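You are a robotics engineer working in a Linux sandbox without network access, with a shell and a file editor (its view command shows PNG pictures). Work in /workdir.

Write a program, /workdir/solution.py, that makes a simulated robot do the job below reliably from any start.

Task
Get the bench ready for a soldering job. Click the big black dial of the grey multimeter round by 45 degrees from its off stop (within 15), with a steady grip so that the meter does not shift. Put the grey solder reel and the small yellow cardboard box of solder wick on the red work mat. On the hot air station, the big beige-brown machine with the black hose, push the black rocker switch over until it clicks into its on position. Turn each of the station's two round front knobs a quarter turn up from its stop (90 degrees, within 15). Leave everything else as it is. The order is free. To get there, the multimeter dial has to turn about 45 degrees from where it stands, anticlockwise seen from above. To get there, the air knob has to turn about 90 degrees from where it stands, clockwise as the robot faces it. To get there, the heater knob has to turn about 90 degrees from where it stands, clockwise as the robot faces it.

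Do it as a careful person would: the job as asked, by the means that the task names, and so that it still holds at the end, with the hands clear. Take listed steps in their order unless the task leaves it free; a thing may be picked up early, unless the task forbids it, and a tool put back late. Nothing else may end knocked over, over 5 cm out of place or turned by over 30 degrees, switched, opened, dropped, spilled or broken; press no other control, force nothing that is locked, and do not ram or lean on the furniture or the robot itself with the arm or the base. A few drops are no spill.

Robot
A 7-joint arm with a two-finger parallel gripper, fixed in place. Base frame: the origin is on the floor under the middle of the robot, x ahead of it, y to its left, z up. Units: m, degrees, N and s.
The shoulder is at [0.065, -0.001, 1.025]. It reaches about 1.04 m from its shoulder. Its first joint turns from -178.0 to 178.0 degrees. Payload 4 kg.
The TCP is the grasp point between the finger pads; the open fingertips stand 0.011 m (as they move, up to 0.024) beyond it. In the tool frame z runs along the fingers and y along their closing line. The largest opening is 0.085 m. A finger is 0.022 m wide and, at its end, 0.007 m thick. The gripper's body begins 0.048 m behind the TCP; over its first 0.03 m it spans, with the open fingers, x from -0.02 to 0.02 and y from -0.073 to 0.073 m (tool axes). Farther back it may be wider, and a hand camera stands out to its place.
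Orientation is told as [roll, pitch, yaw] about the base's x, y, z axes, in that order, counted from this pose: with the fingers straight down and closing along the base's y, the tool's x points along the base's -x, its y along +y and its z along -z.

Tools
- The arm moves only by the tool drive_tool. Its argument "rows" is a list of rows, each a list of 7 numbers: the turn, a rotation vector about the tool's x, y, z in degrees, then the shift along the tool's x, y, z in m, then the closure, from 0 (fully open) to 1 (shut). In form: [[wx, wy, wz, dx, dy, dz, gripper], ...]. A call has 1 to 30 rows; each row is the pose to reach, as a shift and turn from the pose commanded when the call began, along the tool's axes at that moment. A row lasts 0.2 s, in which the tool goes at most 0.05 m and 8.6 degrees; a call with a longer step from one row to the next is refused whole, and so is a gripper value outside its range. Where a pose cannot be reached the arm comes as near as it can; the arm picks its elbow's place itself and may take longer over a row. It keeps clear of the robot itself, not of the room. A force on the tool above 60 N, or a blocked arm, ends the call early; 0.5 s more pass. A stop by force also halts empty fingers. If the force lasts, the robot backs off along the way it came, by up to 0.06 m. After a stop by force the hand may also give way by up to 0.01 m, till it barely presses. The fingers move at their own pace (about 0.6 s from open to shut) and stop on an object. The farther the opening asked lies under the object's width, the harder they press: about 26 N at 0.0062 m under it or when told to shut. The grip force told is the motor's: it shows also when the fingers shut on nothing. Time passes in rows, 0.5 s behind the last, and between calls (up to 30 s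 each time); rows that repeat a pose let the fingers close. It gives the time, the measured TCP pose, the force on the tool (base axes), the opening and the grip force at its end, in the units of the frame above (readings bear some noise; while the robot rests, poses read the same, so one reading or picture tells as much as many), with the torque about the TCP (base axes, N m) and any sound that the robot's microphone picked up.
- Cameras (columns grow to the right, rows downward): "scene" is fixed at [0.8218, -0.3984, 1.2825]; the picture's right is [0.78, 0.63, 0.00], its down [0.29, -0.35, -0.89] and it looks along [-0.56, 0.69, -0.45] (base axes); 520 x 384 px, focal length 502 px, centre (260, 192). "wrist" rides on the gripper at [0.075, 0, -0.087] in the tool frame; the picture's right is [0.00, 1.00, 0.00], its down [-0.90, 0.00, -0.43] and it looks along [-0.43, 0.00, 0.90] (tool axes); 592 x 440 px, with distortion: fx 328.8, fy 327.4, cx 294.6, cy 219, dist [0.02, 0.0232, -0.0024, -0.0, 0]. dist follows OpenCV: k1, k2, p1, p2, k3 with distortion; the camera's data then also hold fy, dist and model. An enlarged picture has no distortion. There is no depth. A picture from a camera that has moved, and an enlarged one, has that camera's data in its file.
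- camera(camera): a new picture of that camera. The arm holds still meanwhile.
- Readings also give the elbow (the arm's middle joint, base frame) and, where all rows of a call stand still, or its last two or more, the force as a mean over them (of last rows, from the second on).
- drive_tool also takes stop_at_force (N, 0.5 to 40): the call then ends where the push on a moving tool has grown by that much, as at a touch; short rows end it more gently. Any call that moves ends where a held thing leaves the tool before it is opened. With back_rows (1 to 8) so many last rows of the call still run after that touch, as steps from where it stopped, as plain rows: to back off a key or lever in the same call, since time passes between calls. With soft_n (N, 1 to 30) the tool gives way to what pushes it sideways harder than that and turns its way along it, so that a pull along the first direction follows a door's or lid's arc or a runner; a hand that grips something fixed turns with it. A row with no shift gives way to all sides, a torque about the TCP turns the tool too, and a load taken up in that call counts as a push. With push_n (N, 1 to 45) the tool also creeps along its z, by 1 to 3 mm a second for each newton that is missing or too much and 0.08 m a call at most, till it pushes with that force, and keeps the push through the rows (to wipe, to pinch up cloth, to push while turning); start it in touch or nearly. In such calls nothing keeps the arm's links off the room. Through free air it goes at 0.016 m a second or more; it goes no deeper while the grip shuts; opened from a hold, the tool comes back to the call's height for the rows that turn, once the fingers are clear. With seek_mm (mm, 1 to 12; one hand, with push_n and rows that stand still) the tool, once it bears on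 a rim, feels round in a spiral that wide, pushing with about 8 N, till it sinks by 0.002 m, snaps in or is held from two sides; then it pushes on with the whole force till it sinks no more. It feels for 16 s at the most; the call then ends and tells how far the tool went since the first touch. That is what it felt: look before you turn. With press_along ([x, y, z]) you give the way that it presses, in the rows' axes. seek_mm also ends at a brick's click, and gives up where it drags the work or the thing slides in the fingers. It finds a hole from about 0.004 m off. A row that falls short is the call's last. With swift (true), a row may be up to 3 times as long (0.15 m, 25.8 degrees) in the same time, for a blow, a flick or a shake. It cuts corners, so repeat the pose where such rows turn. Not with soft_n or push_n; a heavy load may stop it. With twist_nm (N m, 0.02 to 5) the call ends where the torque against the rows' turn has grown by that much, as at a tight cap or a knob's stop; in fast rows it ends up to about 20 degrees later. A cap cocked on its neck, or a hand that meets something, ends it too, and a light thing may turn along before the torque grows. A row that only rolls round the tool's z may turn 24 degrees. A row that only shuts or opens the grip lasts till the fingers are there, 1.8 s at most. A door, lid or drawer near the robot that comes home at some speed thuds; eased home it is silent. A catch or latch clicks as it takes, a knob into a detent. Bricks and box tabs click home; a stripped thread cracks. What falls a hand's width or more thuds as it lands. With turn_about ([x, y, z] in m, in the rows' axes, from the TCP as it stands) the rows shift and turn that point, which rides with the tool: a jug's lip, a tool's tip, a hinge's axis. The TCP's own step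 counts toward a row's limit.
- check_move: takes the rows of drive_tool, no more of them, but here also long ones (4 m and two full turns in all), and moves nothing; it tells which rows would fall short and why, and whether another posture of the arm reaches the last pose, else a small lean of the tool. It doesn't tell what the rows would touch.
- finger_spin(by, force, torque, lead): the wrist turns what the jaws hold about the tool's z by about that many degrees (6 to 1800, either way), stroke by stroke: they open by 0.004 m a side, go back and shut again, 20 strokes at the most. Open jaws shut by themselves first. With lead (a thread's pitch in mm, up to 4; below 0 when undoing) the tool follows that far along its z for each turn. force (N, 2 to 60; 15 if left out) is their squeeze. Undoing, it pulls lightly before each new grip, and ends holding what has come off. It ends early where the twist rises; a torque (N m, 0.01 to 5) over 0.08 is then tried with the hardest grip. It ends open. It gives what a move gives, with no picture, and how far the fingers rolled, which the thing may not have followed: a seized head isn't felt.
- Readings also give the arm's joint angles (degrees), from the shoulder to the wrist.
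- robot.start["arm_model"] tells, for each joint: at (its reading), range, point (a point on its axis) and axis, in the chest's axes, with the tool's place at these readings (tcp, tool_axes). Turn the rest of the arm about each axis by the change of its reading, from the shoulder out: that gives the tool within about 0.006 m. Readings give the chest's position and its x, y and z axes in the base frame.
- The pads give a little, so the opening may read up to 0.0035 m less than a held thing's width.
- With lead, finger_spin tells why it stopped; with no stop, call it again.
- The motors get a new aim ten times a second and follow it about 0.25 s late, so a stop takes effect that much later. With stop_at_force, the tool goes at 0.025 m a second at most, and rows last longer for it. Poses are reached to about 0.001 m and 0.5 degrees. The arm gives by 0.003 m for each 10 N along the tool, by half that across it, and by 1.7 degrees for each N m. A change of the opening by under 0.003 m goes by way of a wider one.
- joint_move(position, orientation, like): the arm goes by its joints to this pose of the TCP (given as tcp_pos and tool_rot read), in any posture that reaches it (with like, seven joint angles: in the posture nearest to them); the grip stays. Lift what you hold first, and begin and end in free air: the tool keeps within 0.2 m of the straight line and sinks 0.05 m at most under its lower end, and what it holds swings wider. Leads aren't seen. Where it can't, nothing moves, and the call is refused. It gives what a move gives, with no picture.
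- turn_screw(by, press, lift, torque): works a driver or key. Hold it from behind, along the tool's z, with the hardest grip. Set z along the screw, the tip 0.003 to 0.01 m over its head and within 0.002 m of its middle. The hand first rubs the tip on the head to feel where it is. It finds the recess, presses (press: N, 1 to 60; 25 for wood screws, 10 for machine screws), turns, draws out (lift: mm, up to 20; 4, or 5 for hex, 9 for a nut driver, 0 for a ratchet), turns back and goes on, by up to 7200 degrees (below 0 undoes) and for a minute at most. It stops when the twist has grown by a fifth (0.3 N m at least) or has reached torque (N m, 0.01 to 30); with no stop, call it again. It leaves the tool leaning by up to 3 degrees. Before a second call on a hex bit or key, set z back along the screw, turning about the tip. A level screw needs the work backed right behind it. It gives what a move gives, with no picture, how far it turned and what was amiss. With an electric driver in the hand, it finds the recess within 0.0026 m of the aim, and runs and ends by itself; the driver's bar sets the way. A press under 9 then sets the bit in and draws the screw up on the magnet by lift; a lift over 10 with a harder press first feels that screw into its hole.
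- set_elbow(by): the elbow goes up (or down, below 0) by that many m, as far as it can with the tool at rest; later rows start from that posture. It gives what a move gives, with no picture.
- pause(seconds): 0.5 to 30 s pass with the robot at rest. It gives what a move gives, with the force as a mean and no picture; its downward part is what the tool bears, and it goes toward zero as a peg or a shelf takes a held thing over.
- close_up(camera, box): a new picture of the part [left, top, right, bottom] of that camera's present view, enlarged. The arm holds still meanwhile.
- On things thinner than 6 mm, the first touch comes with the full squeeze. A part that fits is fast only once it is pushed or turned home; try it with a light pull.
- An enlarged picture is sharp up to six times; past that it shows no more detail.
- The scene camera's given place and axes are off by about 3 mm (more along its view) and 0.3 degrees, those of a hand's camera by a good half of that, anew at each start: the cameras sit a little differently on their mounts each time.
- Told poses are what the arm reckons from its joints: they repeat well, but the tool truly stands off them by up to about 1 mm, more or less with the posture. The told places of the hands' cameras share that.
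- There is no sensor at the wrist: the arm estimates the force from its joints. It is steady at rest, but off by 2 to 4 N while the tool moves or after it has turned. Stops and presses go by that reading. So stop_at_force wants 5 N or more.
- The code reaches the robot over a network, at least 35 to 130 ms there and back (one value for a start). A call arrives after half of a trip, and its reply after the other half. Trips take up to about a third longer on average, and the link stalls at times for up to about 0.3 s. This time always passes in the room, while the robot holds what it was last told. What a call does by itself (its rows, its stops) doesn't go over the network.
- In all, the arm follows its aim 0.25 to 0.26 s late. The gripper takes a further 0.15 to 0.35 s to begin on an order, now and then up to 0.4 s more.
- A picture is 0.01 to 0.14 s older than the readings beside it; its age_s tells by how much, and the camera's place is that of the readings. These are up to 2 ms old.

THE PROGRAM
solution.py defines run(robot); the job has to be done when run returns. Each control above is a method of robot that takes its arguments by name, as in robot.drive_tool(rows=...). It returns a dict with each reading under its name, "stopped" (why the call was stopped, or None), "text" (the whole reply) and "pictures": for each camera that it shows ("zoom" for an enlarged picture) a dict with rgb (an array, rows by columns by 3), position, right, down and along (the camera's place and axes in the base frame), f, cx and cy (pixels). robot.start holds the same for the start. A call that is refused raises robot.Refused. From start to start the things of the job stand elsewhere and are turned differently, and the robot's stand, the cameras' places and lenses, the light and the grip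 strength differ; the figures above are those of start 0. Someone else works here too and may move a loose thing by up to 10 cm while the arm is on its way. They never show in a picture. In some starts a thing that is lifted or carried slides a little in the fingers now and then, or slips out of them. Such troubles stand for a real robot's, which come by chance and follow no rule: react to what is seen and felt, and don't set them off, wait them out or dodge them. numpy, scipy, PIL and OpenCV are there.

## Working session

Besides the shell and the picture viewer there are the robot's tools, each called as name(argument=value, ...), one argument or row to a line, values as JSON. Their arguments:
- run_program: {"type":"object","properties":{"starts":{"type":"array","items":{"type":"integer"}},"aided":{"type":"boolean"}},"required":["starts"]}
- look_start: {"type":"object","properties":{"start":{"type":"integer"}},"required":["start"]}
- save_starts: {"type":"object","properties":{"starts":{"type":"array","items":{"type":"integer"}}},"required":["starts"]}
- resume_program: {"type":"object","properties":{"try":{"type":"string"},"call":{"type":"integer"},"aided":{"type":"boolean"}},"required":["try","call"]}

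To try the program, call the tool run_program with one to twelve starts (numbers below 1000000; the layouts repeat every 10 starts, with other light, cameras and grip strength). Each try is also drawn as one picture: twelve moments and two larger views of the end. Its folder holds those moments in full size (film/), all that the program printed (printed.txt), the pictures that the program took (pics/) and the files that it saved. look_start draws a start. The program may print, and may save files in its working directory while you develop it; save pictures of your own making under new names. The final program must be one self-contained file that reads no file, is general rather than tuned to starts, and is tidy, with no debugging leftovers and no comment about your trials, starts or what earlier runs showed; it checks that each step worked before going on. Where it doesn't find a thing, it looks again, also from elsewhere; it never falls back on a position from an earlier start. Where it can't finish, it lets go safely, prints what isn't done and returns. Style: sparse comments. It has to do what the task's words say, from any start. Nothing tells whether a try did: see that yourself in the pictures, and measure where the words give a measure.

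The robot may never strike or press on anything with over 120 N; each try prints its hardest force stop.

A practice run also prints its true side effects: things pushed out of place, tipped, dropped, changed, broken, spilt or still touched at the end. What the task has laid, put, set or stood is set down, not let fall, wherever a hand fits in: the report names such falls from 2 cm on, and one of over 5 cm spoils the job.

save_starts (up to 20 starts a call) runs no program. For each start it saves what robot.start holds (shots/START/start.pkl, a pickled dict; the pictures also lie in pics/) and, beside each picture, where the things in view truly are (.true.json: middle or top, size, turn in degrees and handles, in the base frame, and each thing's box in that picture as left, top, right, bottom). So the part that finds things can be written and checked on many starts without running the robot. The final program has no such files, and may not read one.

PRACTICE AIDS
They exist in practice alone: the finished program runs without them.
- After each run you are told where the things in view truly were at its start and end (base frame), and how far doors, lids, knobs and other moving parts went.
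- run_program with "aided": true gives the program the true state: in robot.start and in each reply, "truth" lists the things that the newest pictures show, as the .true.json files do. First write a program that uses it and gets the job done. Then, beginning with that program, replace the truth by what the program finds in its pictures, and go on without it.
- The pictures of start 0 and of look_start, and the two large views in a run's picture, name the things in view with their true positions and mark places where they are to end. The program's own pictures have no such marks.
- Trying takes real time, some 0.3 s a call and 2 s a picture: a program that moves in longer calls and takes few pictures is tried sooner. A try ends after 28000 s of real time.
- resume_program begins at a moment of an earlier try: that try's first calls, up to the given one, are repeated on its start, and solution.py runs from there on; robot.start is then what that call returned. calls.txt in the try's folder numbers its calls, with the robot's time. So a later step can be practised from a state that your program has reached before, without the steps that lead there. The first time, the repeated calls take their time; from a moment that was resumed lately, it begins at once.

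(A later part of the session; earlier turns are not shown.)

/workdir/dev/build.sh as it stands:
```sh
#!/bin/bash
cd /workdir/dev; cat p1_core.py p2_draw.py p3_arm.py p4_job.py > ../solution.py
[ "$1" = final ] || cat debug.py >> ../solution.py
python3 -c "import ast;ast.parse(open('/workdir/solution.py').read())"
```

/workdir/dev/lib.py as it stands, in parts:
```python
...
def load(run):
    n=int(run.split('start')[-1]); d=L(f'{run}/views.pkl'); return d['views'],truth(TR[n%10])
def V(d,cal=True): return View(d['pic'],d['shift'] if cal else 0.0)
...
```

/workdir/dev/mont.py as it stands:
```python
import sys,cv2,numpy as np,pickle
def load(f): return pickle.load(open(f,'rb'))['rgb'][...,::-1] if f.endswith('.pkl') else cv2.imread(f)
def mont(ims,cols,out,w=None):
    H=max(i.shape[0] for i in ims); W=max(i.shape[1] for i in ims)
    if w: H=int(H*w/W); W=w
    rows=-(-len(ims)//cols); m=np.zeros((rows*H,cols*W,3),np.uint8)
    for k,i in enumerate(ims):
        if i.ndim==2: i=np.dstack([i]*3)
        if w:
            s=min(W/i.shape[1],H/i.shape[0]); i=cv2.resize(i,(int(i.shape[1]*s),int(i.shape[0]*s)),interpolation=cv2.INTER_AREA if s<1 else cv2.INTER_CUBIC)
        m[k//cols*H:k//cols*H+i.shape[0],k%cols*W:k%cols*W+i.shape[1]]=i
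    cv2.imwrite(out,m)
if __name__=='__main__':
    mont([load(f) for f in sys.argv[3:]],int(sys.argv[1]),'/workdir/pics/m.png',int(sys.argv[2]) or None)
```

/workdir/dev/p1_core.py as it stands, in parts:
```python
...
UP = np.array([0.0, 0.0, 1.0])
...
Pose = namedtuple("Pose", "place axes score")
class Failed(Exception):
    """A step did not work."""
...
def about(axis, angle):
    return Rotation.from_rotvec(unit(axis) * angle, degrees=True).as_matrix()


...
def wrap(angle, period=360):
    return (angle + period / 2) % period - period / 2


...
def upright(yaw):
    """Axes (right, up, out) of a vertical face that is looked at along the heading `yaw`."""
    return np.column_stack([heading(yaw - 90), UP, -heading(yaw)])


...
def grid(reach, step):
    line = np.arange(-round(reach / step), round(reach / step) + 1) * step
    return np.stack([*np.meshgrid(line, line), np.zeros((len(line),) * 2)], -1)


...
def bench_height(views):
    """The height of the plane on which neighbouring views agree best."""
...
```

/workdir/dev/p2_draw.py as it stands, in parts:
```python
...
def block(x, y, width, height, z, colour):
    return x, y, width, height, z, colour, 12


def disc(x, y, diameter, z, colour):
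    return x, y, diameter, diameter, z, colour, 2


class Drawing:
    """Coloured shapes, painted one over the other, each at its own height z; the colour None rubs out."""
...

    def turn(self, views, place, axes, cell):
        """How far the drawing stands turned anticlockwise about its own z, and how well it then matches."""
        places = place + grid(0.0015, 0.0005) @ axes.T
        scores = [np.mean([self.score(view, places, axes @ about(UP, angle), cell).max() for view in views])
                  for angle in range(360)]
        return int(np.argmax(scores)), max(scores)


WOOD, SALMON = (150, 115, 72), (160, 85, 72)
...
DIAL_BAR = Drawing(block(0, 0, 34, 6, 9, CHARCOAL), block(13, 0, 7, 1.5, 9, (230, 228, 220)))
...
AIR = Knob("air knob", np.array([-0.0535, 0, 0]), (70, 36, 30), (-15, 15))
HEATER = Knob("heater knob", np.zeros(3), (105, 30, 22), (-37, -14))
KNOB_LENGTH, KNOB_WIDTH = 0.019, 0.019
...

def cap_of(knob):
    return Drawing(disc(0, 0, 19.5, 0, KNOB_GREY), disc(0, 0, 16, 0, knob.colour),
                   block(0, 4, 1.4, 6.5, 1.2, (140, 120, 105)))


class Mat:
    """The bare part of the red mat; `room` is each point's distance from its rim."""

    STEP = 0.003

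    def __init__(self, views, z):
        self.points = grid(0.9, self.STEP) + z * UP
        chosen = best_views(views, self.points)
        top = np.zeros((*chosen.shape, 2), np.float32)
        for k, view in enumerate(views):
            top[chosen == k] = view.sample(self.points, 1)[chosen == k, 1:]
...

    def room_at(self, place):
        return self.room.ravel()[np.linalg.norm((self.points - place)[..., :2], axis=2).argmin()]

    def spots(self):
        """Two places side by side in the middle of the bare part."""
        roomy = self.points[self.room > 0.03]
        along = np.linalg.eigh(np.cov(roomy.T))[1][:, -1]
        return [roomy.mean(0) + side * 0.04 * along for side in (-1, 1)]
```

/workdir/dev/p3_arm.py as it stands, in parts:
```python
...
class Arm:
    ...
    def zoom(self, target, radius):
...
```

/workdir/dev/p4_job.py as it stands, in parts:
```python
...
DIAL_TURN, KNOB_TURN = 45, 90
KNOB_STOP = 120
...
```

```bash
cd /workdir/dev; cat p4_job.py; cat debug.py lib.py common.py
```

```text
# ---------------------------------------------------------------- the job

DIAL_TURN, KNOB_TURN = 45, 90
KNOB_STOP = 120
GRIP_DEPTH = 0.78
MAT_THICKNESS = 0.002
OTHER = {REEL.name: WICK, WICK.name: REEL}
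SWEEPS = [(0.34, 18, range(85, -20, -17)), (0.40, 12, range(111, -50, -17)), (0.28, 26, range(128, -70, -17))]


class Job:
    def __init__(self, robot):
        self.arm = Arm(robot)
        self.troubles = (Failed, robot.Refused)
        self.views, self.bench, self.mat, self.panel = [], None, None, None
        self.guesses = {}
        self.set_down = set()

    def attempt(self, step, *args, tries=3):
        """Runs a step until it works; between tries the hand lets go and draws back."""
        for _ in range(tries):
            try:
                step(*args)
                return True
            except self.troubles as trouble:
                print(f"{step.__name__}: {trouble}")
                self.draw_back()
        return False

    def draw_back(self):
        arm = self.arm
        try:
            if arm.pos[2] < arm.safe_height - 0.05:
                if arm.closure == 1:
                    arm.grip(arm.opening + 0.01)
                arm.move(arm.pos - 0.05 * arm.rot[:, 2], step=0.01)
            arm.rise()
            arm.grip(FULL_OPENING)
        except self.troubles as trouble:
            print(f"drawing back: {trouble}")

    # -- finding things

    def survey(self, radius, lean, azimuths):
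        """Sweeps the camera round the robot, high over the bench."""
        arm, self.views = self.arm, []
        arm.grip(FULL_OPENING)
        for azimuth in azimuths:
            go = arm.move if self.views else arm.travel
            go(at_height(arm.base + radius * heading(azimuth), arm.safe_height),
               pointing(azimuth, lean) @ about(UP, 90))
            self.views.append(arm.look())

    def guess(self, thing):
        places = grid(0.9, 0.005) + (self.bench + thing.height) * UP
        found = thing.drawing.search(self.views, places, thing.turns, thing.cell)
        self.guesses[thing.name] = [pose for pose in found[:3] if pose.score > 0.75 * thing.least]

    def get_bearings(self):
        for sweep in SWEEPS:
            self.survey(*sweep)
            self.bench = bench_height(self.views)
            mat = Mat(self.views, self.bench)
            if mat.room.max() > 0.045:
                self.mat = mat
                break
        for thing in (REEL, WICK, METER, STATION):
            self.guess(thing)

    def calibrate(self):
        """Finds how the camera sits on the hand: each finger in turn is pictured against the bare mat."""
        if self.mat is None:
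            raise Failed("no mat in sight")
        arm, views = self.arm, []
        rot = pointing(arm.azimuth(self.mat.middle) - 30)
        for go, side in ((arm.travel, -1), (arm.move, 1)):
            go(self.mat.middle - rot @ (-0.08, side * 0.085, 0.08), rot)
            views.append(arm.look())
        left, right = views
        half = left.image.shape[1] // 2
        right.image[:, :half] = left.image[:, :half]
        error, strength = mount_error(right, arm.pos, arm.rot)
        if strength < 0.15 or np.linalg.norm(error) > 0.009:
            raise Failed("the fingers' outline is unclear")
        arm.mount_error = arm.mount_error + error

    def feel_bench(self):
        """Takes the bench's height from a light touch on the mat."""
        if self.mat is None:
            raise Failed("no mat in sight")
        arm, touch = self.arm, self.mat.middle + fingertip(FULL_OPENING) * UP
        arm.move(at_height(touch, arm.pos[2]))
        arm.move(touch + 0.02 * UP)
        reply = arm.feel(touch - 0.025 * UP, 6, 0.002)
        height = arm.pos[2] - fingertip(FULL_OPENING) - MAT_THICKNESS
        arm.move(touch + 0.06 * UP)
        if not reply["stopped"] or height > self.bench + 0.008:
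            raise Failed("the mat is not felt where it is seen")
        self.bench = height

    def overlook(self, thing, guess):
        """Looks for the thing round a guess from the safe height; gives its pose, or None, and the view."""
        arm = self.arm
        if thing is STATION:
            rot = pointing(bearing(-guess.axes[:, 2]), 25)
            # With the elbow out to the right, the wrist keeps off its limit and the arm off the robot's stand.
            posture = [arm.azimuth(guess.place) - 55, 30, -70, 105, 70, 55, 120]
            arm.travel(arm.above(arm.facing(guess.place, 0.44, rot)), rot, posture)
        else:
            arm.travel(arm.above(guess.place), pointing(arm.azimuth(guess.place) - 30))
        view = arm.zoom(guess.place, 0.15)
        places = at_height(guess.place, self.bench + thing.height) + grid(0.12, 0.004)
        found = [thing.drawing.refine([view], pose, [thing.cell / 3], LEVEL)
                 for pose in thing.drawing.search([view], places, thing.turns, thing.cell)]
        best = max(found, key=lambda pose: pose.score, default=None)
        return (best if best and best.score > thing.least else None), view

    def find(self, thing):
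        """Confirms the thing where it was last seen, or else sweeps the bench again."""
        for sweep in [None, *SWEEPS]:
            if sweep:
                self.survey(*sweep)
                self.guess(thing)
            for guess in self.guesses[thing.name]:
                pose, view = self.overlook(thing, guess)
                if pose:
                    self.guesses[thing.name] = [pose]
                    return pose, view
        raise Failed(f"the {thing.name} is nowhere to be seen")

    def still_there(self, thing, pose, tolerance):
        """The thing's pose from a near look, or None if it has left `pose`. Glare may wash its colours out."""
        view = self.arm.zoom(pose.place, 0.045)
        near = thing.drawing.refine([view], pose, (thing.cell / 2, thing.cell / 4), LEVEL)
        turned = len(thing.turns) > 1 and abs(bearing(pose.axes.T @ near.axes[:, 0])) > 8
        return None if near.score < 0.35 or turned or apart(near.place, pose.place) > tolerance else near

    # -- the reel and the wick box

    def place_of(self, thing):
        seen = self.guesses[thing.name]
        return seen[0].place if seen else np.full(3, 10.0)

    def best_grip(self, thing, pose, view):
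        """The hand's yaw, and the thing's width there, that leave the open fingers over bare bench."""
        cast = self.mat.colour - features(SALMON)[1:]
        grounds = features([WOOD, SALMON])[:, 1:] + cast
        neighbour = self.place_of(OTHER[thing.name])

        def cost(grip):
            yaw, width = grip
            roll = abs(self.arm.wrist_roll(pose.place, yaw))
            pad = grid(0.016, 0.002).reshape(-1, 3) * (1, 0.75, 0) + (0, width / 2 + 0.02, 0)
            feet = at_height(pose.place, self.bench) + np.stack([pad, -pad]) @ about(UP, yaw).T
            strange = np.linalg.norm(view.sample(feet, 1)[..., None, 1:] - grounds, axis=-1).min(-1) > 0.2
            crowded = np.linalg.norm((feet - neighbour)[..., :2], axis=-1) < 0.033
            return strange.mean() + 4 * crowded.mean() + (180 - roll) / 300 + 10 * width + 10 * (roll > 165)

        own = bearing(pose.axes[:, 0])
        turns = range(0, 360, 90 if len(thing.turns) > 1 else 15)
        return min(((own + turn, thing.size[turn % 180 == 0]) for turn in turns), key=cost)

    def pick(self, thing, pose, view):
        """Takes hold of the thing, looking at it on the way; gives its width between the fingers."""
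        arm = self.arm
        yaw, width = self.best_grip(thing, pose, view)
        arm.travel(pose.place + 0.055 * UP, pointing(yaw))
        arm.grip(width + 0.026)
        pose = self.still_there(thing, pose, 0.006)
        if pose:
            hold = pose.place + (fingertip(width) - GRIP_DEPTH * thing.height) * UP
            arm.move(pose.place + 0.032 * UP)
            arm.feel(hold, 8)
            if arm.pos[2] > hold[2] + 0.004:
                raise Failed(f"the fingers do not get down round the {thing.name}")
        if not pose or not self.still_there(thing, pose, 0.005):
            raise Failed(f"the {thing.name} is no longer where it was seen")
        arm.grip(0)
        if abs(arm.opening - width) > 0.005:
            raise Failed(f"the {thing.name} is not in the fingers")
        return width

    def deliver(self, thing, width):
        """Carries the held thing to a free spot on the mat and sets it down by touch."""
        arm, start, other = self.arm, self.arm.pos, OTHER[thing.name]
        neighbour = self.place_of(other)
        spot = max(self.mat.spots(), key=lambda place: apart(place, neighbour))
        # High enough that the thing cannot drag however far it slides in the fingers, and no higher.
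        height = start[2] + GRIP_DEPTH * thing.height + 0.014
        if min(apart(point, neighbour) for point in np.linspace(start, spot, 20)[2:]) < 0.058:
            height += other.height - 0.008
        try:
            arm.move(at_height(start, height), step=0.01)
            arm.move(at_height(spot, height), about(UP, arm.azimuth(spot) - arm.azimuth(start)) @ arm.rot, 0.015)
        finally:
            self.guesses[thing.name] = [self.guesses[thing.name][0]._replace(place=arm.pos)]
            arm.grip(0)
            for _ in range(3):
                if arm.opening > width / 2 and arm.pos[2] > start[2] + 0.005:
                    arm.feel(at_height(arm.pos, start[2] - 0.004), 6, 0.002)
            held = arm.opening > width / 2
            arm.grip(width + 0.026)
        if not held:
            raise Failed(f"the {thing.name} has slipped out")
        arm.move(arm.pos + 0.06 * UP, step=0.015)
        arm.grip(FULL_OPENING)

    def put_on_mat(self, thing):
        pose, view = self.find(thing)
        if thing.name not in self.set_down or not self.mat.surrounds(view, pose.place):
            self.set_down.discard(thing.name)
            self.deliver(thing, self.pick(thing, pose, view))
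            self.set_down.add(thing.name)
            pose, view = self.find(thing)
            if not self.mat.surrounds(view, pose.place):
                self.get_bearings()
                raise Failed(f"the {thing.name} does not lie on the mat")

    def fill_mat(self):
        """Brings both things to the mat, the nearer first so that none is carried over the other; gives those left."""
        left, tries = [REEL, WICK], dict.fromkeys(OTHER, 0)
        for thing in left:
            if self.mat and not self.set_down:
                self.attempt(self.find, thing, tries=1)
        while self.mat and (open_things := [thing for thing in left if tries[thing.name] < 6]):
            thing = min(open_things, key=lambda thing: apart(self.place_of(thing), self.mat.middle))
            tries[thing.name] += 1
            if self.attempt(self.put_on_mat, thing, tries=1):
                left = [other for other in left if other is not thing]
        return [f"{thing.name} on the mat" for thing in left]

    # -- the multimeter

    def read_dial(self, meter, rot):
        """The meter's pose from two near views, and how far its dial stands from off."""
        arm, views = self.arm, []
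        for side in (1, -1):
            arm.move(meter.place + 0.11 * UP + side * 0.04 * rot[:, 1], rot)
            views.append(arm.zoom(meter.place + 0.015 * meter.axes[:, 0], 0.06))
        meter = METER.drawing.refine(views, meter, (8, 4, 1.5))
        angle, score = DIAL_BAR.turn(views, meter.place, meter.axes, 0.5)
        if meter.score < METER.least or score < 0.5:
            raise Failed("the dial cannot be read")
        return meter, 0 if abs(wrap(angle)) < 8 else wrap(angle)

    def set_dial(self):
        arm = self.arm
        meter, _ = self.find(METER)
        off = bearing(meter.axes[:, 0])

        def ease(yaw):
            roll = arm.wrist_roll(meter.place, yaw)
            return abs(roll) * (-168 < roll < 168 - DIAL_TURN)

        rot = pointing(max(off, off + 180, key=ease))
        arm.travel(meter.place + 0.11 * UP + 0.04 * rot[:, 1], rot)
        for _ in range(4):
            meter, angle = self.read_dial(meter, rot)
            if abs(angle - DIAL_TURN) < 8:
                return
            if not -8 < angle < 2 * DIAL_TURN:
                raise Failed(f"the dial reads {angle:.0f} degrees")
            hold = meter.place + (fingertip(BAR_WIDTH) + 0.0015) * UP
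            arm.move(hold + 0.03 * UP, about(UP, angle + bearing(meter.axes[:, 0]) - off) @ rot)
            arm.grip(BAR_WIDTH + 0.012)
            arm.feel(hold, 7)
            if arm.pos[2] > hold[2] + 0.004:
                raise Failed("the fingers do not get down beside the dial's bar")
            arm.grip(0)
            if abs(arm.opening - BAR_WIDTH) > 0.004:
                raise Failed("the dial's bar is not in the fingers")
            arm.swing(meter.place, UP, DIAL_TURN - angle)
            arm.grip(BAR_WIDTH + 0.012)
            arm.move(arm.pos + 0.04 * UP, step=0.01)
            arm.grip(FULL_OPENING)
        raise Failed("the dial does not stay at its setting")

    # -- the hot air station

    def on_panel(self, point):
        return self.panel.place + self.panel.axes @ point

    def face_panel(self, side=0):
        rot = pointing(bearing(-self.panel.axes[:, 2]) + side, 40)
        self.arm.move(self.arm.facing(self.on_panel((-0.027, 0.03, 0.015)), 0.25, rot), rot)

    def approach_station(self):
        """Brings the hand before the station's front, unless it is there, and measures the front's pose."""
        arm = self.arm
        if self.panel and arm.pos[2] < arm.safe_height - 0.05 and apart(arm.pos, self.panel.place) < 0.2:
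            return
        self.panel, _ = self.find(STATION)
        views = []
        for side in (-20, 20):
            self.face_panel(side)
            views.append(arm.zoom(self.on_panel((-0.027, 0.045, 0.005)), 0.075))
        self.panel = STATION.drawing.refine(views, self.panel, (8, 4, 1.5))
        if self.panel.score < STATION.least:
            self.panel = None
            raise Failed("the station's front is unclear")

    def read_knob(self, knob):
        """How far the knob stands clockwise from its stop."""
        cap = self.on_panel(knob.place + (0, 0, KNOB_LENGTH))
        self.face_panel()
        self.arm.grip(FULL_OPENING)
        angle, score = cap_of(knob).turn([self.arm.zoom(cap, 0.02)], cap, self.panel.axes, 0.5)
        angle = wrap(KNOB_STOP - angle)
        if score < 0.4 or not -20 < angle < 2 * KNOB_TURN:
            raise Failed(f"the {knob.name} cannot be read")
        return 0 if angle < 10 else angle

    def turn_knob(self, knob, angle):
        """Turns it in short strokes, with the hand slanting down to it over what lies before the station."""
        arm, pivot, axis = self.arm, self.on_panel(knob.place), -self.panel.axes[:, 2]
        rot = pointing(bearing(axis), 37)
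        tips = self.on_panel(knob.place + (0, -0.002, KNOB_LENGTH - 0.0035))
        first = knob.strokes[int(angle < 0)]
        roll = about(axis, first)
        hold, rot = pivot + roll @ (tips - fingertip(KNOB_WIDTH) * rot[:, 2] - pivot), roll @ rot
        count = int(np.ceil((abs(angle) - 5) / np.ptp(knob.strokes)))
        arm.move(hold - 0.06 * rot[:, 2], rot)
        arm.grip(KNOB_WIDTH + 0.009)
        arm.move(hold - 0.022 * rot[:, 2], rot, 0.015)
        arm.feel(hold, 8)
        if np.linalg.norm(arm.pos - hold) > 0.004:
            raise Failed(f"the fingers do not get round the {knob.name}")
        for stroke in range(count):
            if stroke:
                arm.swing(pivot, axis, -angle / count)
                arm.move(hold, rot)
            arm.grip(0)
            if abs(arm.opening - KNOB_WIDTH) > 0.005:
                raise Failed(f"the {knob.name} is not in the fingers")
            arm.swing(pivot, axis, angle / count)
            arm.grip(KNOB_WIDTH + 0.009)
        arm.move(arm.pos - 0.06 * arm.rot[:, 2], step=0.015)

    def set_knob(self, knob):
        self.approach_station()
        for _ in range(4):
            angle = self.read_knob(knob)
            if abs(angle - KNOB_TURN) < 10:
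                return
            self.turn_knob(knob, KNOB_TURN - angle)
        raise Failed(f"the {knob.name} does not reach its setting")

    def lamps_lit(self):
        self.face_panel()
        self.arm.grip(FULL_OPENING)
        view = self.arm.zoom(self.on_panel(LAMPS.mean(0)), 0.04)

        def brightness(lamp, reach):
            return view.sample(self.on_panel(lamp) + grid(reach, reach / 6) @ self.panel.axes.T, 3)[..., 0]

        return all(brightness(lamp, 0.002).max() - np.median(brightness(lamp, 0.012)) > 0.6 for lamp in LAMPS)

    def switch_on(self):
        arm = self.arm
        self.approach_station()
        inward = -self.panel.axes[:, 2]
        rot = pointing(bearing(inward), 45)
        touch = self.on_panel(ROCKER_TOP) - rot @ (-FINGER_HALF_WIDTH + 0.001, 0, fingertip(0))
        for force, higher in ((8, 0), (12, 0.003), (14, -0.003)):
            if self.lamps_lit():
                return
            aim = touch + higher * UP
            arm.move(aim - 0.04 * inward, rot)
            arm.grip(0)
            arm.move(aim - 0.01 * inward, rot, 0.01)
            arm.feel(aim + 0.008 * inward, force, 0.001)
            arm.move(aim - 0.04 * inward, rot, 0.01)
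        if not self.lamps_lit():
            raise Failed("the station's lamps stay dark")


def run(robot):
    job = Job(robot)
    if not job.attempt(job.get_bearings):
        print("NOT DONE: anything; the bench could not be surveyed")
        return
    job.attempt(job.calibrate, tries=2)
    job.attempt(job.feel_bench, tries=2)
    job.fill_mat()
    steps = {"multimeter dial": (job.set_dial,), "air knob": (job.set_knob, AIR),
             "heater knob": (job.set_knob, HEATER), "power switch": (job.switch_on,)}
    missing = [name for name, step in steps.items() if not job.attempt(*step)]
    job.draw_back()
    # The loose things may have been moved meanwhile.
    missing += job.fill_mat()
    job.draw_back()
    print("NOT DONE: " + ", ".join(missing) if missing else "all done")


import pickle as _pk
_LOG=[]
def _wrap(cls,name,show):
    f=getattr(cls,name)
    def g(self,*a,**k):
        r=f(self,*a,**k); show(self,r,*a); return r
    g.__name__=name; setattr(cls,name,g)
def _log(*a): _LOG.append(' '.join(str(x) for x in a))
def _p(p): return None if p is None else f'{np.round(p.place,4)} yaw {bearing(p.axes[:,0]):.1f} s {p.score:.2f}'
_wrap(Arm,'note',lambda s,r,*a:_log('   ',r['t'],r['tcp_pos'],r['tool_rot'],'J',r['joint angles'],'F',r['contact_force'],'w',r['opening'],(r['stopped'] or '')[:90],[l for l in r['text'].split('\n') if 'heard' in l] or ''))
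_wrap(Job,'guess',lambda s,r,t:_log('guess',t.name,[_p(p) for p in s.guesses[t.name]],'bench',s.bench))
_wrap(Job,'overlook',lambda s,r,t,g:_log('overlook',t.name,_p(r[0])))
_wrap(Job,'still_there',lambda s,r,t,p,tol:_log('still',t.name,_p(r)))
_wrap(Job,'best_grip',lambda s,r,*a:_log('grip',r))
_wrap(Job,'read_dial',lambda s,r,*a:_log('dial',_p(r[0]),r[1]))
_wrap(Job,'read_knob',lambda s,r,k:_log('knob',k.name,r))
_wrap(Job,'approach_station',lambda s,r:_log('panel',_p(s.panel)))
_wrap(Job,'lamps_lit',lambda s,r:_log('lamps',r))
_wrap(Job,'feel_bench',lambda s,r:_log('bench',s.bench))
_wrap(Mat,'surrounds',lambda s,r,*a:_log('surrounds',r))
_wrap(Drawing,'turn',lambda s,r,*a:_log('turn',r))
_me=mount_error
def mount_error(*a):
    r=_me(*a); _log('mount',np.round(r[0]*1000,1),r[1]); return r
_VIEWS=[]
def _keep(s,r,*a):
    import sys
    f=sys._getframe(2); _VIEWS.append(dict(by=f.f_code.co_name,thing=getattr(f.f_locals.get('thing') or f.f_locals.get('knob'),'name',None),pic=r.picture,shift=s.rot@s.mount_error,pos=s.pos,rot=s.rot)); _log('view',len(_VIEWS)-1,f.f_code.co_name)
_wrap(View,'__init__',lambda s,r,p,*a:setattr(s,'picture',p))
_wrap(Arm,'look',_keep); _wrap(Arm,'zoom',_keep)
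_run=run
def run(robot):
    try: _run(robot)
    finally:
        open('log.txt','w').write('\n'.join(_LOG)+'\n'); _pk.dump(dict(views=_VIEWS,truth=robot.start.get('truth')),open('views.pkl','wb'))
from common import *
TR={int(r.split('start')[-1]):r for r in RUNS}
def load(run):
    n=int(run.split('start')[-1]); d=L(f'{run}/views.pkl'); return d['views'],truth(TR[n%10])
def V(d,cal=True): return View(d['pic'],d['shift'] if cal else 0.0)
def recal(vs):
    a,b=[d for d in vs if d['by']=='calibrate'][:2]; l,r=V(a,False),V(b,False); h=l.image.shape[1]//2; r.image[:,:h]=l.image[:,:h]
    return r,b['pos'],b['rot']
import sys,glob,pickle,time; sys.path.insert(0,'/workdir/dev')
from mont import mont
for _f in sorted(glob.glob('/workdir/dev/p[0-9]_*.py')): exec(compile(open(_f).read(),_f,'exec'))
L=lambda f:pickle.load(open(f,'rb'))
CAMERA=np.array([0.075,0,-0.086]); CT=np.radians(25.5)
CAX=np.column_stack([[0,1,0],[-np.cos(CT),0,-np.sin(CT)],[-np.sin(CT),0,np.cos(CT)]])
def toolpose(v):
    R=v.axes@CAX.T; return v.position-R@CAMERA,R
RUNS=sorted(glob.glob('/workdir/runs/006_start*'),key=lambda s:int(s.split('start')[-1]))
def calib(r,names=('m0','m1')):
    vs=[View(L(f'{r}/{n}.pkl')) for n in names]; return mount_error(vs,*toolpose(vs[-1]))
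def truth(r):
    T={}
    for n in ('sv0','sv1','sv2','sv3'):
        for t in L(f'{r}/{n}.pkl')['truth']: T.setdefault(t['name'],t)
    return T
def rect(p,O,R,w,h,res,gamma=1.0,gridmm=10,shift=0.0):
    v=View(p,shift); g=np.mgrid[h/2:-h/2:-res,-w/2:w/2:res]; P=O+g[1][...,None]*R[:,0]+g[0][...,None]*R[:,1]
    u,w_=v.pixels(P); im=cv2.remap(p['rgb'],np.float32(u-.5),np.float32(w_-.5),cv2.INTER_CUBIC)[...,::-1].copy()
    im=(255*(im/255.)**gamma).astype(np.uint8)
    if gridmm:
        s=gridmm/1000/res; H,W=im.shape[:2]
        for k in range(-20,21):
            x=int(round(W/2+k*s)); y=int(round(H/2+k*s))
            if 0<=x<W: im[::(2 if k==0 else 5),x]=(0,255,0)
            if 0<=y<H: im[y,::(2 if k==0 else 5)]=(0,255,0)
    return im
```

```bash
cd /workdir/dev; ls ../runs | tail -20; ls ../runs/010_start2 ../runs/010_start2/film; cat mont.py; grep -E '^(turn|knob|view)' ../runs/010_start2/log.txt | tail -32
```

```text
006_start4
006_start5
006_start6
006_start7
006_start8
006_start9
007_start0
007_start1
008_start1
008_start2
008_start3
008_start4
008_start5
008_start6
009_start3
010_start1
010_start2
010_start3
010_start4
010_start6
../runs/010_start2:
calls.txt
film
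film.png
log.txt
pics
printed.txt
solution.py
views.pkl

../runs/010_start2/film:
00_0s.png
01_35s.png
02_59s.png
03_75s.png
04_93s.png
05_112s.png
06_140s.png
07_173s.png
08_209s.png
09_247s.png
10_306s.png
11_351s.png
import sys,cv2,numpy as np,pickle
def load(f): return pickle.load(open(f,'rb'))['rgb'][...,::-1] if f.endswith('.pkl') else cv2.imread(f)
def mont(ims,cols,out,w=None):
    H=max(i.shape[0] for i in ims); W=max(i.shape[1] for i in ims)
    if w: H=int(H*w/W); W=w
    rows=-(-len(ims)//cols); m=np.zeros((rows*H,cols*W,3),np.uint8)
    for k,i in enumerate(ims):
        if i.ndim==2: i=np.dstack([i]*3)
        if w:
            s=min(W/i.shape[1],H/i.shape[0]); i=cv2.resize(i,(int(i.shape[1]*s),int(i.shape[0]*s)),interpolation=cv2.INTER_AREA if s<1 else cv2.INTER_CUBIC)
        m[k//cols*H:k//cols*H+i.shape[0],k%cols*W:k%cols*W+i.shape[1]]=i
    cv2.imwrite(out,m)
if __name__=='__main__':
    mont([load(f) for f in sys.argv[3:]],int(sys.argv[1]),'/workdir/pics/m.png',int(sys.argv[2]) or None)
turn (45, np.float32(0.75481725))
view 27 overlook
view 28 approach_station
view 29 approach_station
view 30 read_knob
turn (119, np.float32(0.68924254))
knob air knob 0
view 31 read_knob
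turn (29, np.float32(0.6818794))
knob air knob 91.0
view 32 read_knob
turn (124, np.float32(0.7274105))
knob heater knob 0
view 33 read_knob
turn (252, np.float32(0.5853539))
view 34 overlook
view 35 approach_station
view 36 approach_station
view 37 read_knob
turn (253, np.float32(0.58758444))
view 38 overlook
view 39 approach_station
view 40 approach_station
view 41 read_knob
turn (252, np.float32(0.58960205))
view 42 overlook
view 43 approach_station
view 44 approach_station
view 45 lamps_lit
view 46 lamps_lit
view 47 overlook
view 48 overlook
```

```bash
cd /workdir/dev; cat > t.py <<'E'
from lib import *
vs,T=load('/workdir/runs/010_start2')
ims=[vs[i]['pic']['rgb'][...,::-1] for i in (28,29,32,33,35,36)]
mont(ims,3,'/workdir/pics/m.png',600)
E
python3 t.py
```

```text
(no output)
```

View /workdir/pics/m.png

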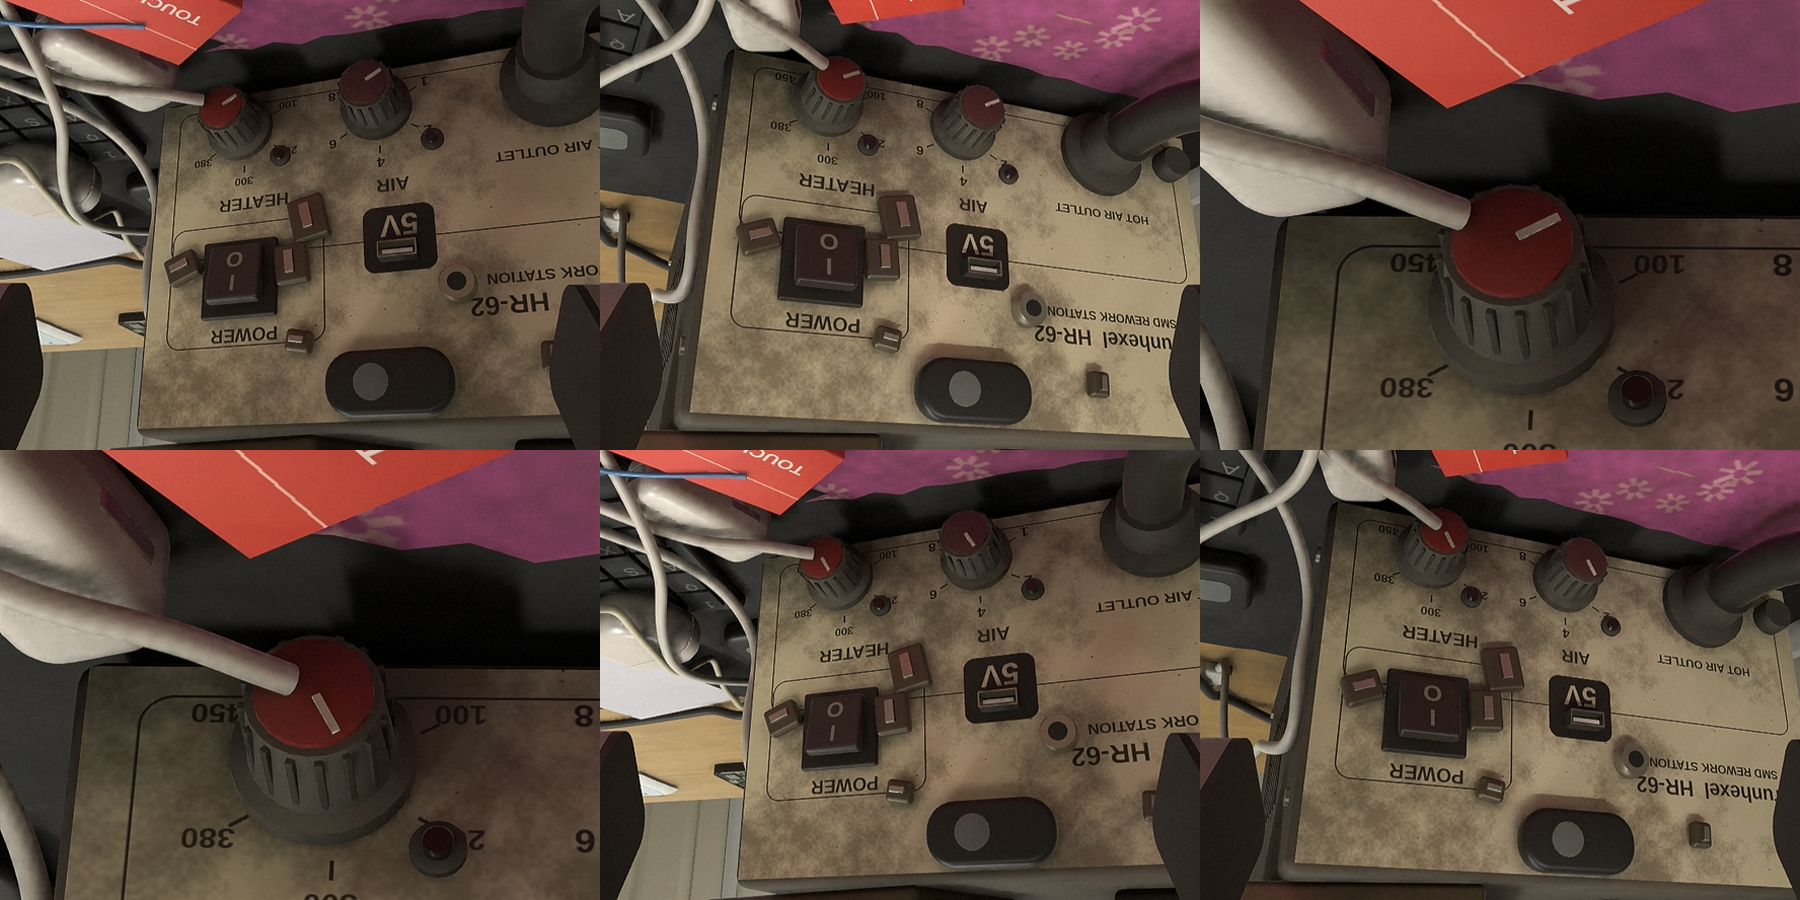

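```bash
cd /workdir/dev; python3 - <<'E'
import re
s=open('p2_draw.py').read()
old=s[s.index('    def turn(self, views'):s.index('\n\nWOOD, SALMON')]
new='''    def turn(self, views, place, axes, angles):
        """By which of the angles the drawing stands turned anticlockwise about its z, and how well it matches."""
        places = place + grid(0.0015, 0.0005) @ axes.T
        scores = [np.mean([self.score(view, places, axes @ about(UP, angle), 0.5).max() for view in views])
                  for angle in angles]
        return angles[np.argmax(scores)], max(scores)
'''
s=s.replace(old,new)
old=s[s.index('    def room_at'):s.index('    def spots')]
s=s.replace(old,'')
open('p2_draw.py','w').write(s)
s=open('p4_job.py').read()
s=s.replace('''DIAL_BAR.turn(views, meter.place, meter.axes, 0.5)''','''DIAL_BAR.turn(views, meter.place, meter.axes, range(-180, 180))''')
s=s.replace('''return meter, 0 if abs(wrap(angle)) < 8 else wrap(angle)''','''return meter, 0 if abs(angle) < 8 else angle''')
s=s.replace('''        angle, score = cap_of(knob).turn([self.arm.zoom(cap, 0.02)], cap, self.panel.axes, 0.5)
        angle = wrap(KNOB_STOP - angle)
        if score < 0.4 or not -20 < angle < 2 * KNOB_TURN:
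            raise Failed(f"the {knob.name} cannot be read")
        return 0 if angle < 10 else angle
''','''        view = self.arm.zoom(cap, 0.02)
        pointer, score = cap_of(knob).turn([view], cap, self.panel.axes, range(KNOB_STOP - 150, KNOB_STOP + 20))
        if score < 0.4:
            raise Failed(f"the {knob.name} cannot be read")
        return 0 if pointer > KNOB_STOP - 10 else KNOB_STOP - pointer
''')
s=s.replace('''            self.bench = bench_height(self.views)
            mat = Mat''','''            if not self.bench_felt:
                self.bench = bench_height(self.views)
            mat = Mat''')
s=s.replace('''        self.bench = height
''','''        self.bench, self.bench_felt = height, True
''')
s=s.replace('''        self.guesses = {}
''','''        self.bench_felt = False
        self.guesses = {}
''')
open('p4_job.py','w').write(s)
E
cat > t.py <<'E'
from lib import *
import re
for run in sorted(glob.glob('/workdir/runs/010_start*')):
    vs,T=load(run); log=open(run+'/log.txt').read().split('\n')
    panel=None
    for l in log:
        if l.startswith('panel'):
            m=re.match(r'panel \[(.*)\] yaw (\S+)',l); place=np.array(m[1].split(),float); panel=Pose(place,upright(float(m[2])+90),0)
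        if l.startswith('view') and 'read_knob' in l:
            d=vs[int(l.split()[1])]; knob=AIR if d['thing']=='air knob' else HEATER
            cap=panel.place+panel.axes@(knob.place+(0,0,KNOB_LENGTH))
            A=range(-30,140); places=cap+grid(0.0015,0.0005)@panel.axes.T; D=cap_of(knob); v=V(d)
            sc=np.array([D.score(v,places,panel.axes@about(UP,a),0.5).max() for a in A]); b=sc.argmax()
            far=np.abs(np.array(A)-A[b])>25
            print(run[-6:],knob.name,120-A[b],round(sc[b],2),'next',round(sc[far].max(),2),'median',round(np.median(sc),2))
E
python3 t.py
```

```text
start1 air knob -4 0.68 next 0.54 median 0.5
start1 air knob 88 0.68 next 0.55 median 0.49
start1 heater knob -3 0.71 next 0.62 median 0.61
start1 heater knob 93 0.67 next 0.59 median 0.57
start2 air knob 0 0.69 next 0.52 median 0.51
start2 air knob 94 0.68 next 0.54 median 0.51
start2 heater knob -5 0.73 next 0.62 median 0.62
start2 heater knob 97 0.56 next 0.49 median 0.47
start2 heater knob 97 0.57 next 0.5 median 0.47
start2 heater knob 92 0.56 next 0.5 median 0.47
start3 air knob -1 0.65 next 0.52 median 0.48
start3 air knob 92 0.64 next 0.52 median 0.47
start3 heater knob -4 0.7 next 0.61 median 0.59
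start3 heater knob 89 0.68 next 0.6 median 0.57
start4 air knob 1 0.68 next 0.53 median 0.52
start4 air knob 93 0.69 next 0.54 median 0.52
start4 heater knob -1 0.71 next 0.62 median 0.62
start4 heater knob 93 0.64 next 0.57 median 0.55
start6 air knob -1 0.71 next 0.56 median 0.53
start6 air knob 94 0.71 next 0.57 median 0.53
start6 heater knob -6 0.75 next 0.66 median 0.64
start6 heater knob 90 0.7 next 0.63 median 0.6
```

```bash
cd /workdir/dev; cat > t.py <<'E'
from lib import *
import re
def D1(knob): return Drawing(block(0,3.8,7,7.6,0,knob.colour), block(0, 4, 1.2, 6.5, 0.6, (140, 120, 105)))
def D2(knob): return Drawing(disc(0,0,15,0,knob.colour), block(0, 4, 1.2, 6.5, 0.6, (140, 120, 105)))
for run in sorted(glob.glob('/workdir/runs/010_start*')):
    vs,T=load(run); log=open(run+'/log.txt').read().split('\n')
    panel=None
    for l in log:
        if l.startswith('panel'):
            m=re.match(r'panel \[(.*)\] yaw (\S+)',l); place=np.array(m[1].split(),float); panel=Pose(place,upright(float(m[2])+90),0)
        if l.startswith('view') and 'read_knob' in l:
            d=vs[int(l.split()[1])]; knob=AIR if d['thing']=='air knob' else HEATER
            cap=panel.place+panel.axes@(knob.place+(0,0,KNOB_LENGTH)); out=[]
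            for D in (D1(knob),D2(knob)):
                A=range(-30,140); places=cap+grid(0.002,0.00033)@panel.axes.T; v=V(d)
                S=np.array([D.score(v,places,panel.axes@about(UP,a),0.5) for a in A]); sc=S.max(1); b=sc.argmax()
                far=np.abs(np.array(A)-A[b])>25
                out+=[120-A[b],round(sc[b],2),'next',round(sc[far].max(),2),np.round(grid(0.002,0.00033).reshape(-1,3)[S[b].argmax()][:2]*1000,1),'|']
            print(run[-6:],knob.name[:3],*out)
E
python3 t.py; grep -h -i knob ../runs/010_start*/printed.txt | head
```

```text
start1 air 1 0.84 next 0.21 [ 0.7 -1.6] | 2 0.69 next 0.23 [ 0.7 -1.6] |
start1 air 92 0.85 next 0.48 [ 0.7 -2. ] | 93 0.67 next 0.42 [ 0.7 -2. ] |
start1 hea 1 0.78 next 0.06 [ 1.3 -2. ] | -5 0.54 next 0.15 [ 0.7 -1.6] |
start1 hea 91 0.83 next 0.41 [ 1.  -1.6] | 94 0.45 next 0.26 [ 0.3 -1. ] |
start2 air -1 0.89 next 0.23 [ 0.  -1.6] | -1 0.78 next 0.24 [ 0.  -1.6] |
start2 air 93 0.91 next 0.44 [ 0.  -1.6] | 93 0.74 next 0.42 [ 0.  -1.6] |
start2 hea -1 0.83 next 0.06 [ 0.3 -2. ] | -6 0.59 next 0.12 [ 0.  -1.6] |
start2 hea 91 0.86 next 0.4 [ 0.7 -2. ] | 93 0.26 next 0.14 [ 0.3 -1.6] |
start2 hea 90 0.85 next 0.42 [ 0.7 -1.3] | 96 0.26 next 0.13 [ 0. -1.] |
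start2 hea 91 0.86 next 0.41 [ 0.7 -1.3] | 93 0.26 next 0.14 [ 0.3 -1. ] |
start3 air 2 0.83 next 0.41 [-0.3 -1. ] | -1 0.67 next 0.37 [-0.3 -0.7] |
start3 air 91 0.85 next 0.44 [-0.7 -1. ] | 91 0.62 next 0.37 [-0.7 -1. ] |
start3 hea -1 0.8 next 0.27 [ 0.  -1.6] | -3 0.58 next 0.18 [ 0.  -1.3] |
start3 hea 88 0.86 next 0.43 [ 0.3 -1.6] | 92 0.53 next 0.28 [-0.3 -1. ] |
start4 air 1 0.91 next 0.32 [ 0.3 -1.3] | -2 0.77 next 0.38 [ 0.3 -1. ] |
start4 air 91 0.91 next 0.46 [ 0.7 -1.3] | 93 0.77 next 0.42 [ 0.3 -1. ] |
start4 hea 0 0.81 next 0.28 [ 0.7 -1.3] | -4 0.55 next 0.21 [ 0.3 -1. ] |
start4 hea 92 0.85 next 0.39 [ 0.7 -1.3] | 96 0.36 next 0.19 [ 0.  -0.7] |
start6 air 2 0.9 next 0.38 [ 0.7 -1. ] | -1 0.81 next 0.43 [ 0.7 -0.7] |
start6 air 91 0.93 next 0.49 [ 0.7 -0.7] | 91 0.82 next 0.49 [ 0.7 -0.7] |
start6 hea 2 0.86 next 0.34 [ 0.3 -1.3] | -5 0.67 next 0.32 [-0.3 -1. ] |
start6 hea 90 0.9 next 0.46 [ 0.7 -1. ] | 92 0.51 next 0.29 [0. 0.] |
set_knob: the heater knob cannot be read
set_knob: the heater knob cannot be read
set_knob: the heater knob cannot be read
NOT DONE: heater knob
```

```bash
cd /workdir/dev; python3 - <<'E'
s=open('p2_draw.py').read()
old=s[s.index('def cap_of'):s.index('\n\nclass Mat')]
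s=s.replace(old,'''def pointer_of(knob):
    return Drawing(block(0, 3.8, 7, 7.6, 1.5, knob.colour), block(0, 4, 1.2, 6.5, 1.8, (140, 120, 105)))
''')
s=s.replace("places = place + grid(0.0015, 0.0005) @ axes.T","places = place + grid(0.0024, 0.0004) @ axes.T")
open('p2_draw.py','w').write(s)
s=open('p4_job.py').read()
s=s.replace('''        pointer, score = cap_of(knob).turn([view], cap, self.panel.axes, range(KNOB_STOP - 150, KNOB_STOP + 20))
        if score < 0.4:''','''        pointer, score = pointer_of(knob).turn([view], cap, self.panel.axes, range(KNOB_STOP - 180, KNOB_STOP + 20))
        if score < 0.55:''')
open('p4_job.py','w').write(s)
E
cat > t.py <<'E'
from lib import *
import re
for run in sorted(glob.glob('/workdir/runs/010_start*')+glob.glob('/workdir/runs/008_start*')):
    vs,T=load(run); log=open(run+'/log.txt').read().split('\n')
    panel=None; dv=[]; out=[]
    for l in log:
        if l.startswith('panel'):
            m=re.match(r'panel \[(.*)\] yaw (\S+)',l)
            if m: place=np.array(m[1].split(),float); panel=Pose(place,upright(float(m[2])+90),0)
        if l.startswith('view') and 'read_dial' in l: dv.append(V(vs[int(l.split()[1])]))
        if l.startswith('dial'):
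            m=re.match(r'dial \[(.*)\] yaw (\S+)',l); t=time.time()
            a,s=DIAL_BAR.turn(dv[-2:],np.array(m[1].split(),float),about(UP,float(m[2])),range(-180,180)); out+=['dial',a,round(s,2),l.split()[-1],f'{time.time()-t:.1f}s|']
        if l.startswith('view') and 'read_knob' in l:
            d=vs[int(l.split()[1])]; knob=AIR if d['thing']=='air knob' else HEATER
            cap=panel.place+panel.axes@(knob.place+(0,0,KNOB_LENGTH))
            a,s=pointer_of(knob).turn([V(d)],cap,panel.axes,range(-60,140)); out+=[knob.name[:3],120-a,round(s,2),'|']
    print(run[-10:],*out)
E
python3 t.py
```

```text
008_start1 dial 1 0.78 0 5.0s| dial 45 0.78 46.0 4.7s| air 2 0.86 | air 91 0.87 | hea 0 0.79 | hea 91 0.84 |
008_start2 dial 1 0.78 0 4.1s| dial 45 0.75 46.0 4.4s| air 0 0.91 | air 93 0.92 | hea -1 0.83 | hea 95 0.86 |
008_start3 dial 1 0.78 0 5.0s| dial 45 0.76 45.0 4.7s|
008_start4 dial 1 0.72 0 4.8s| dial 46 0.75 46.0 5.1s|
008_start5 dial 1 0.74 0 5.3s| dial 46 0.7 46.0 4.9s| air 1 0.93 | air 91 0.94 | hea 0 0.87 | hea 90 0.89 |
008_start6 dial 1 0.75 0 5.1s| dial 46 0.75 45.0 4.8s| air 1 0.92 | air 92 0.94 | hea -1 0.88 | hea 93 0.91 |
010_start1 dial 1 0.72 0 4.9s| dial 47 0.72 47.0 4.9s| air 1 0.86 | air 93 0.86 | hea 2 0.79 | hea 91 0.84 |
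010_start2 dial 1 0.76 0 4.8s| dial 45 0.77 45.0 4.2s| air -3 0.9 | air 94 0.92 | hea 0 0.85 | hea 92 0.87 | hea 93 0.86 | hea 93 0.86 |
010_start3 dial 1 0.78 0 3.9s| dial 46 0.78 46.0 3.9s| air -2 0.85 | air 89 0.86 | hea 0 0.83 | hea 90 0.87 |
010_start4 dial 1 0.79 0 3.9s| dial 46 0.76 46.0 4.0s| air -1 0.92 | air 90 0.93 | hea -2 0.83 | hea 94 0.85 |
010_start6 dial 1 0.76 0 3.8s| dial 46 0.75 46.0 3.9s| air 0 0.92 | air 92 0.94 | hea 0 0.88 | hea 90 0.91 |
```

```bash
cd /workdir/dev; ./build.sh
```

```text
(no output)
```

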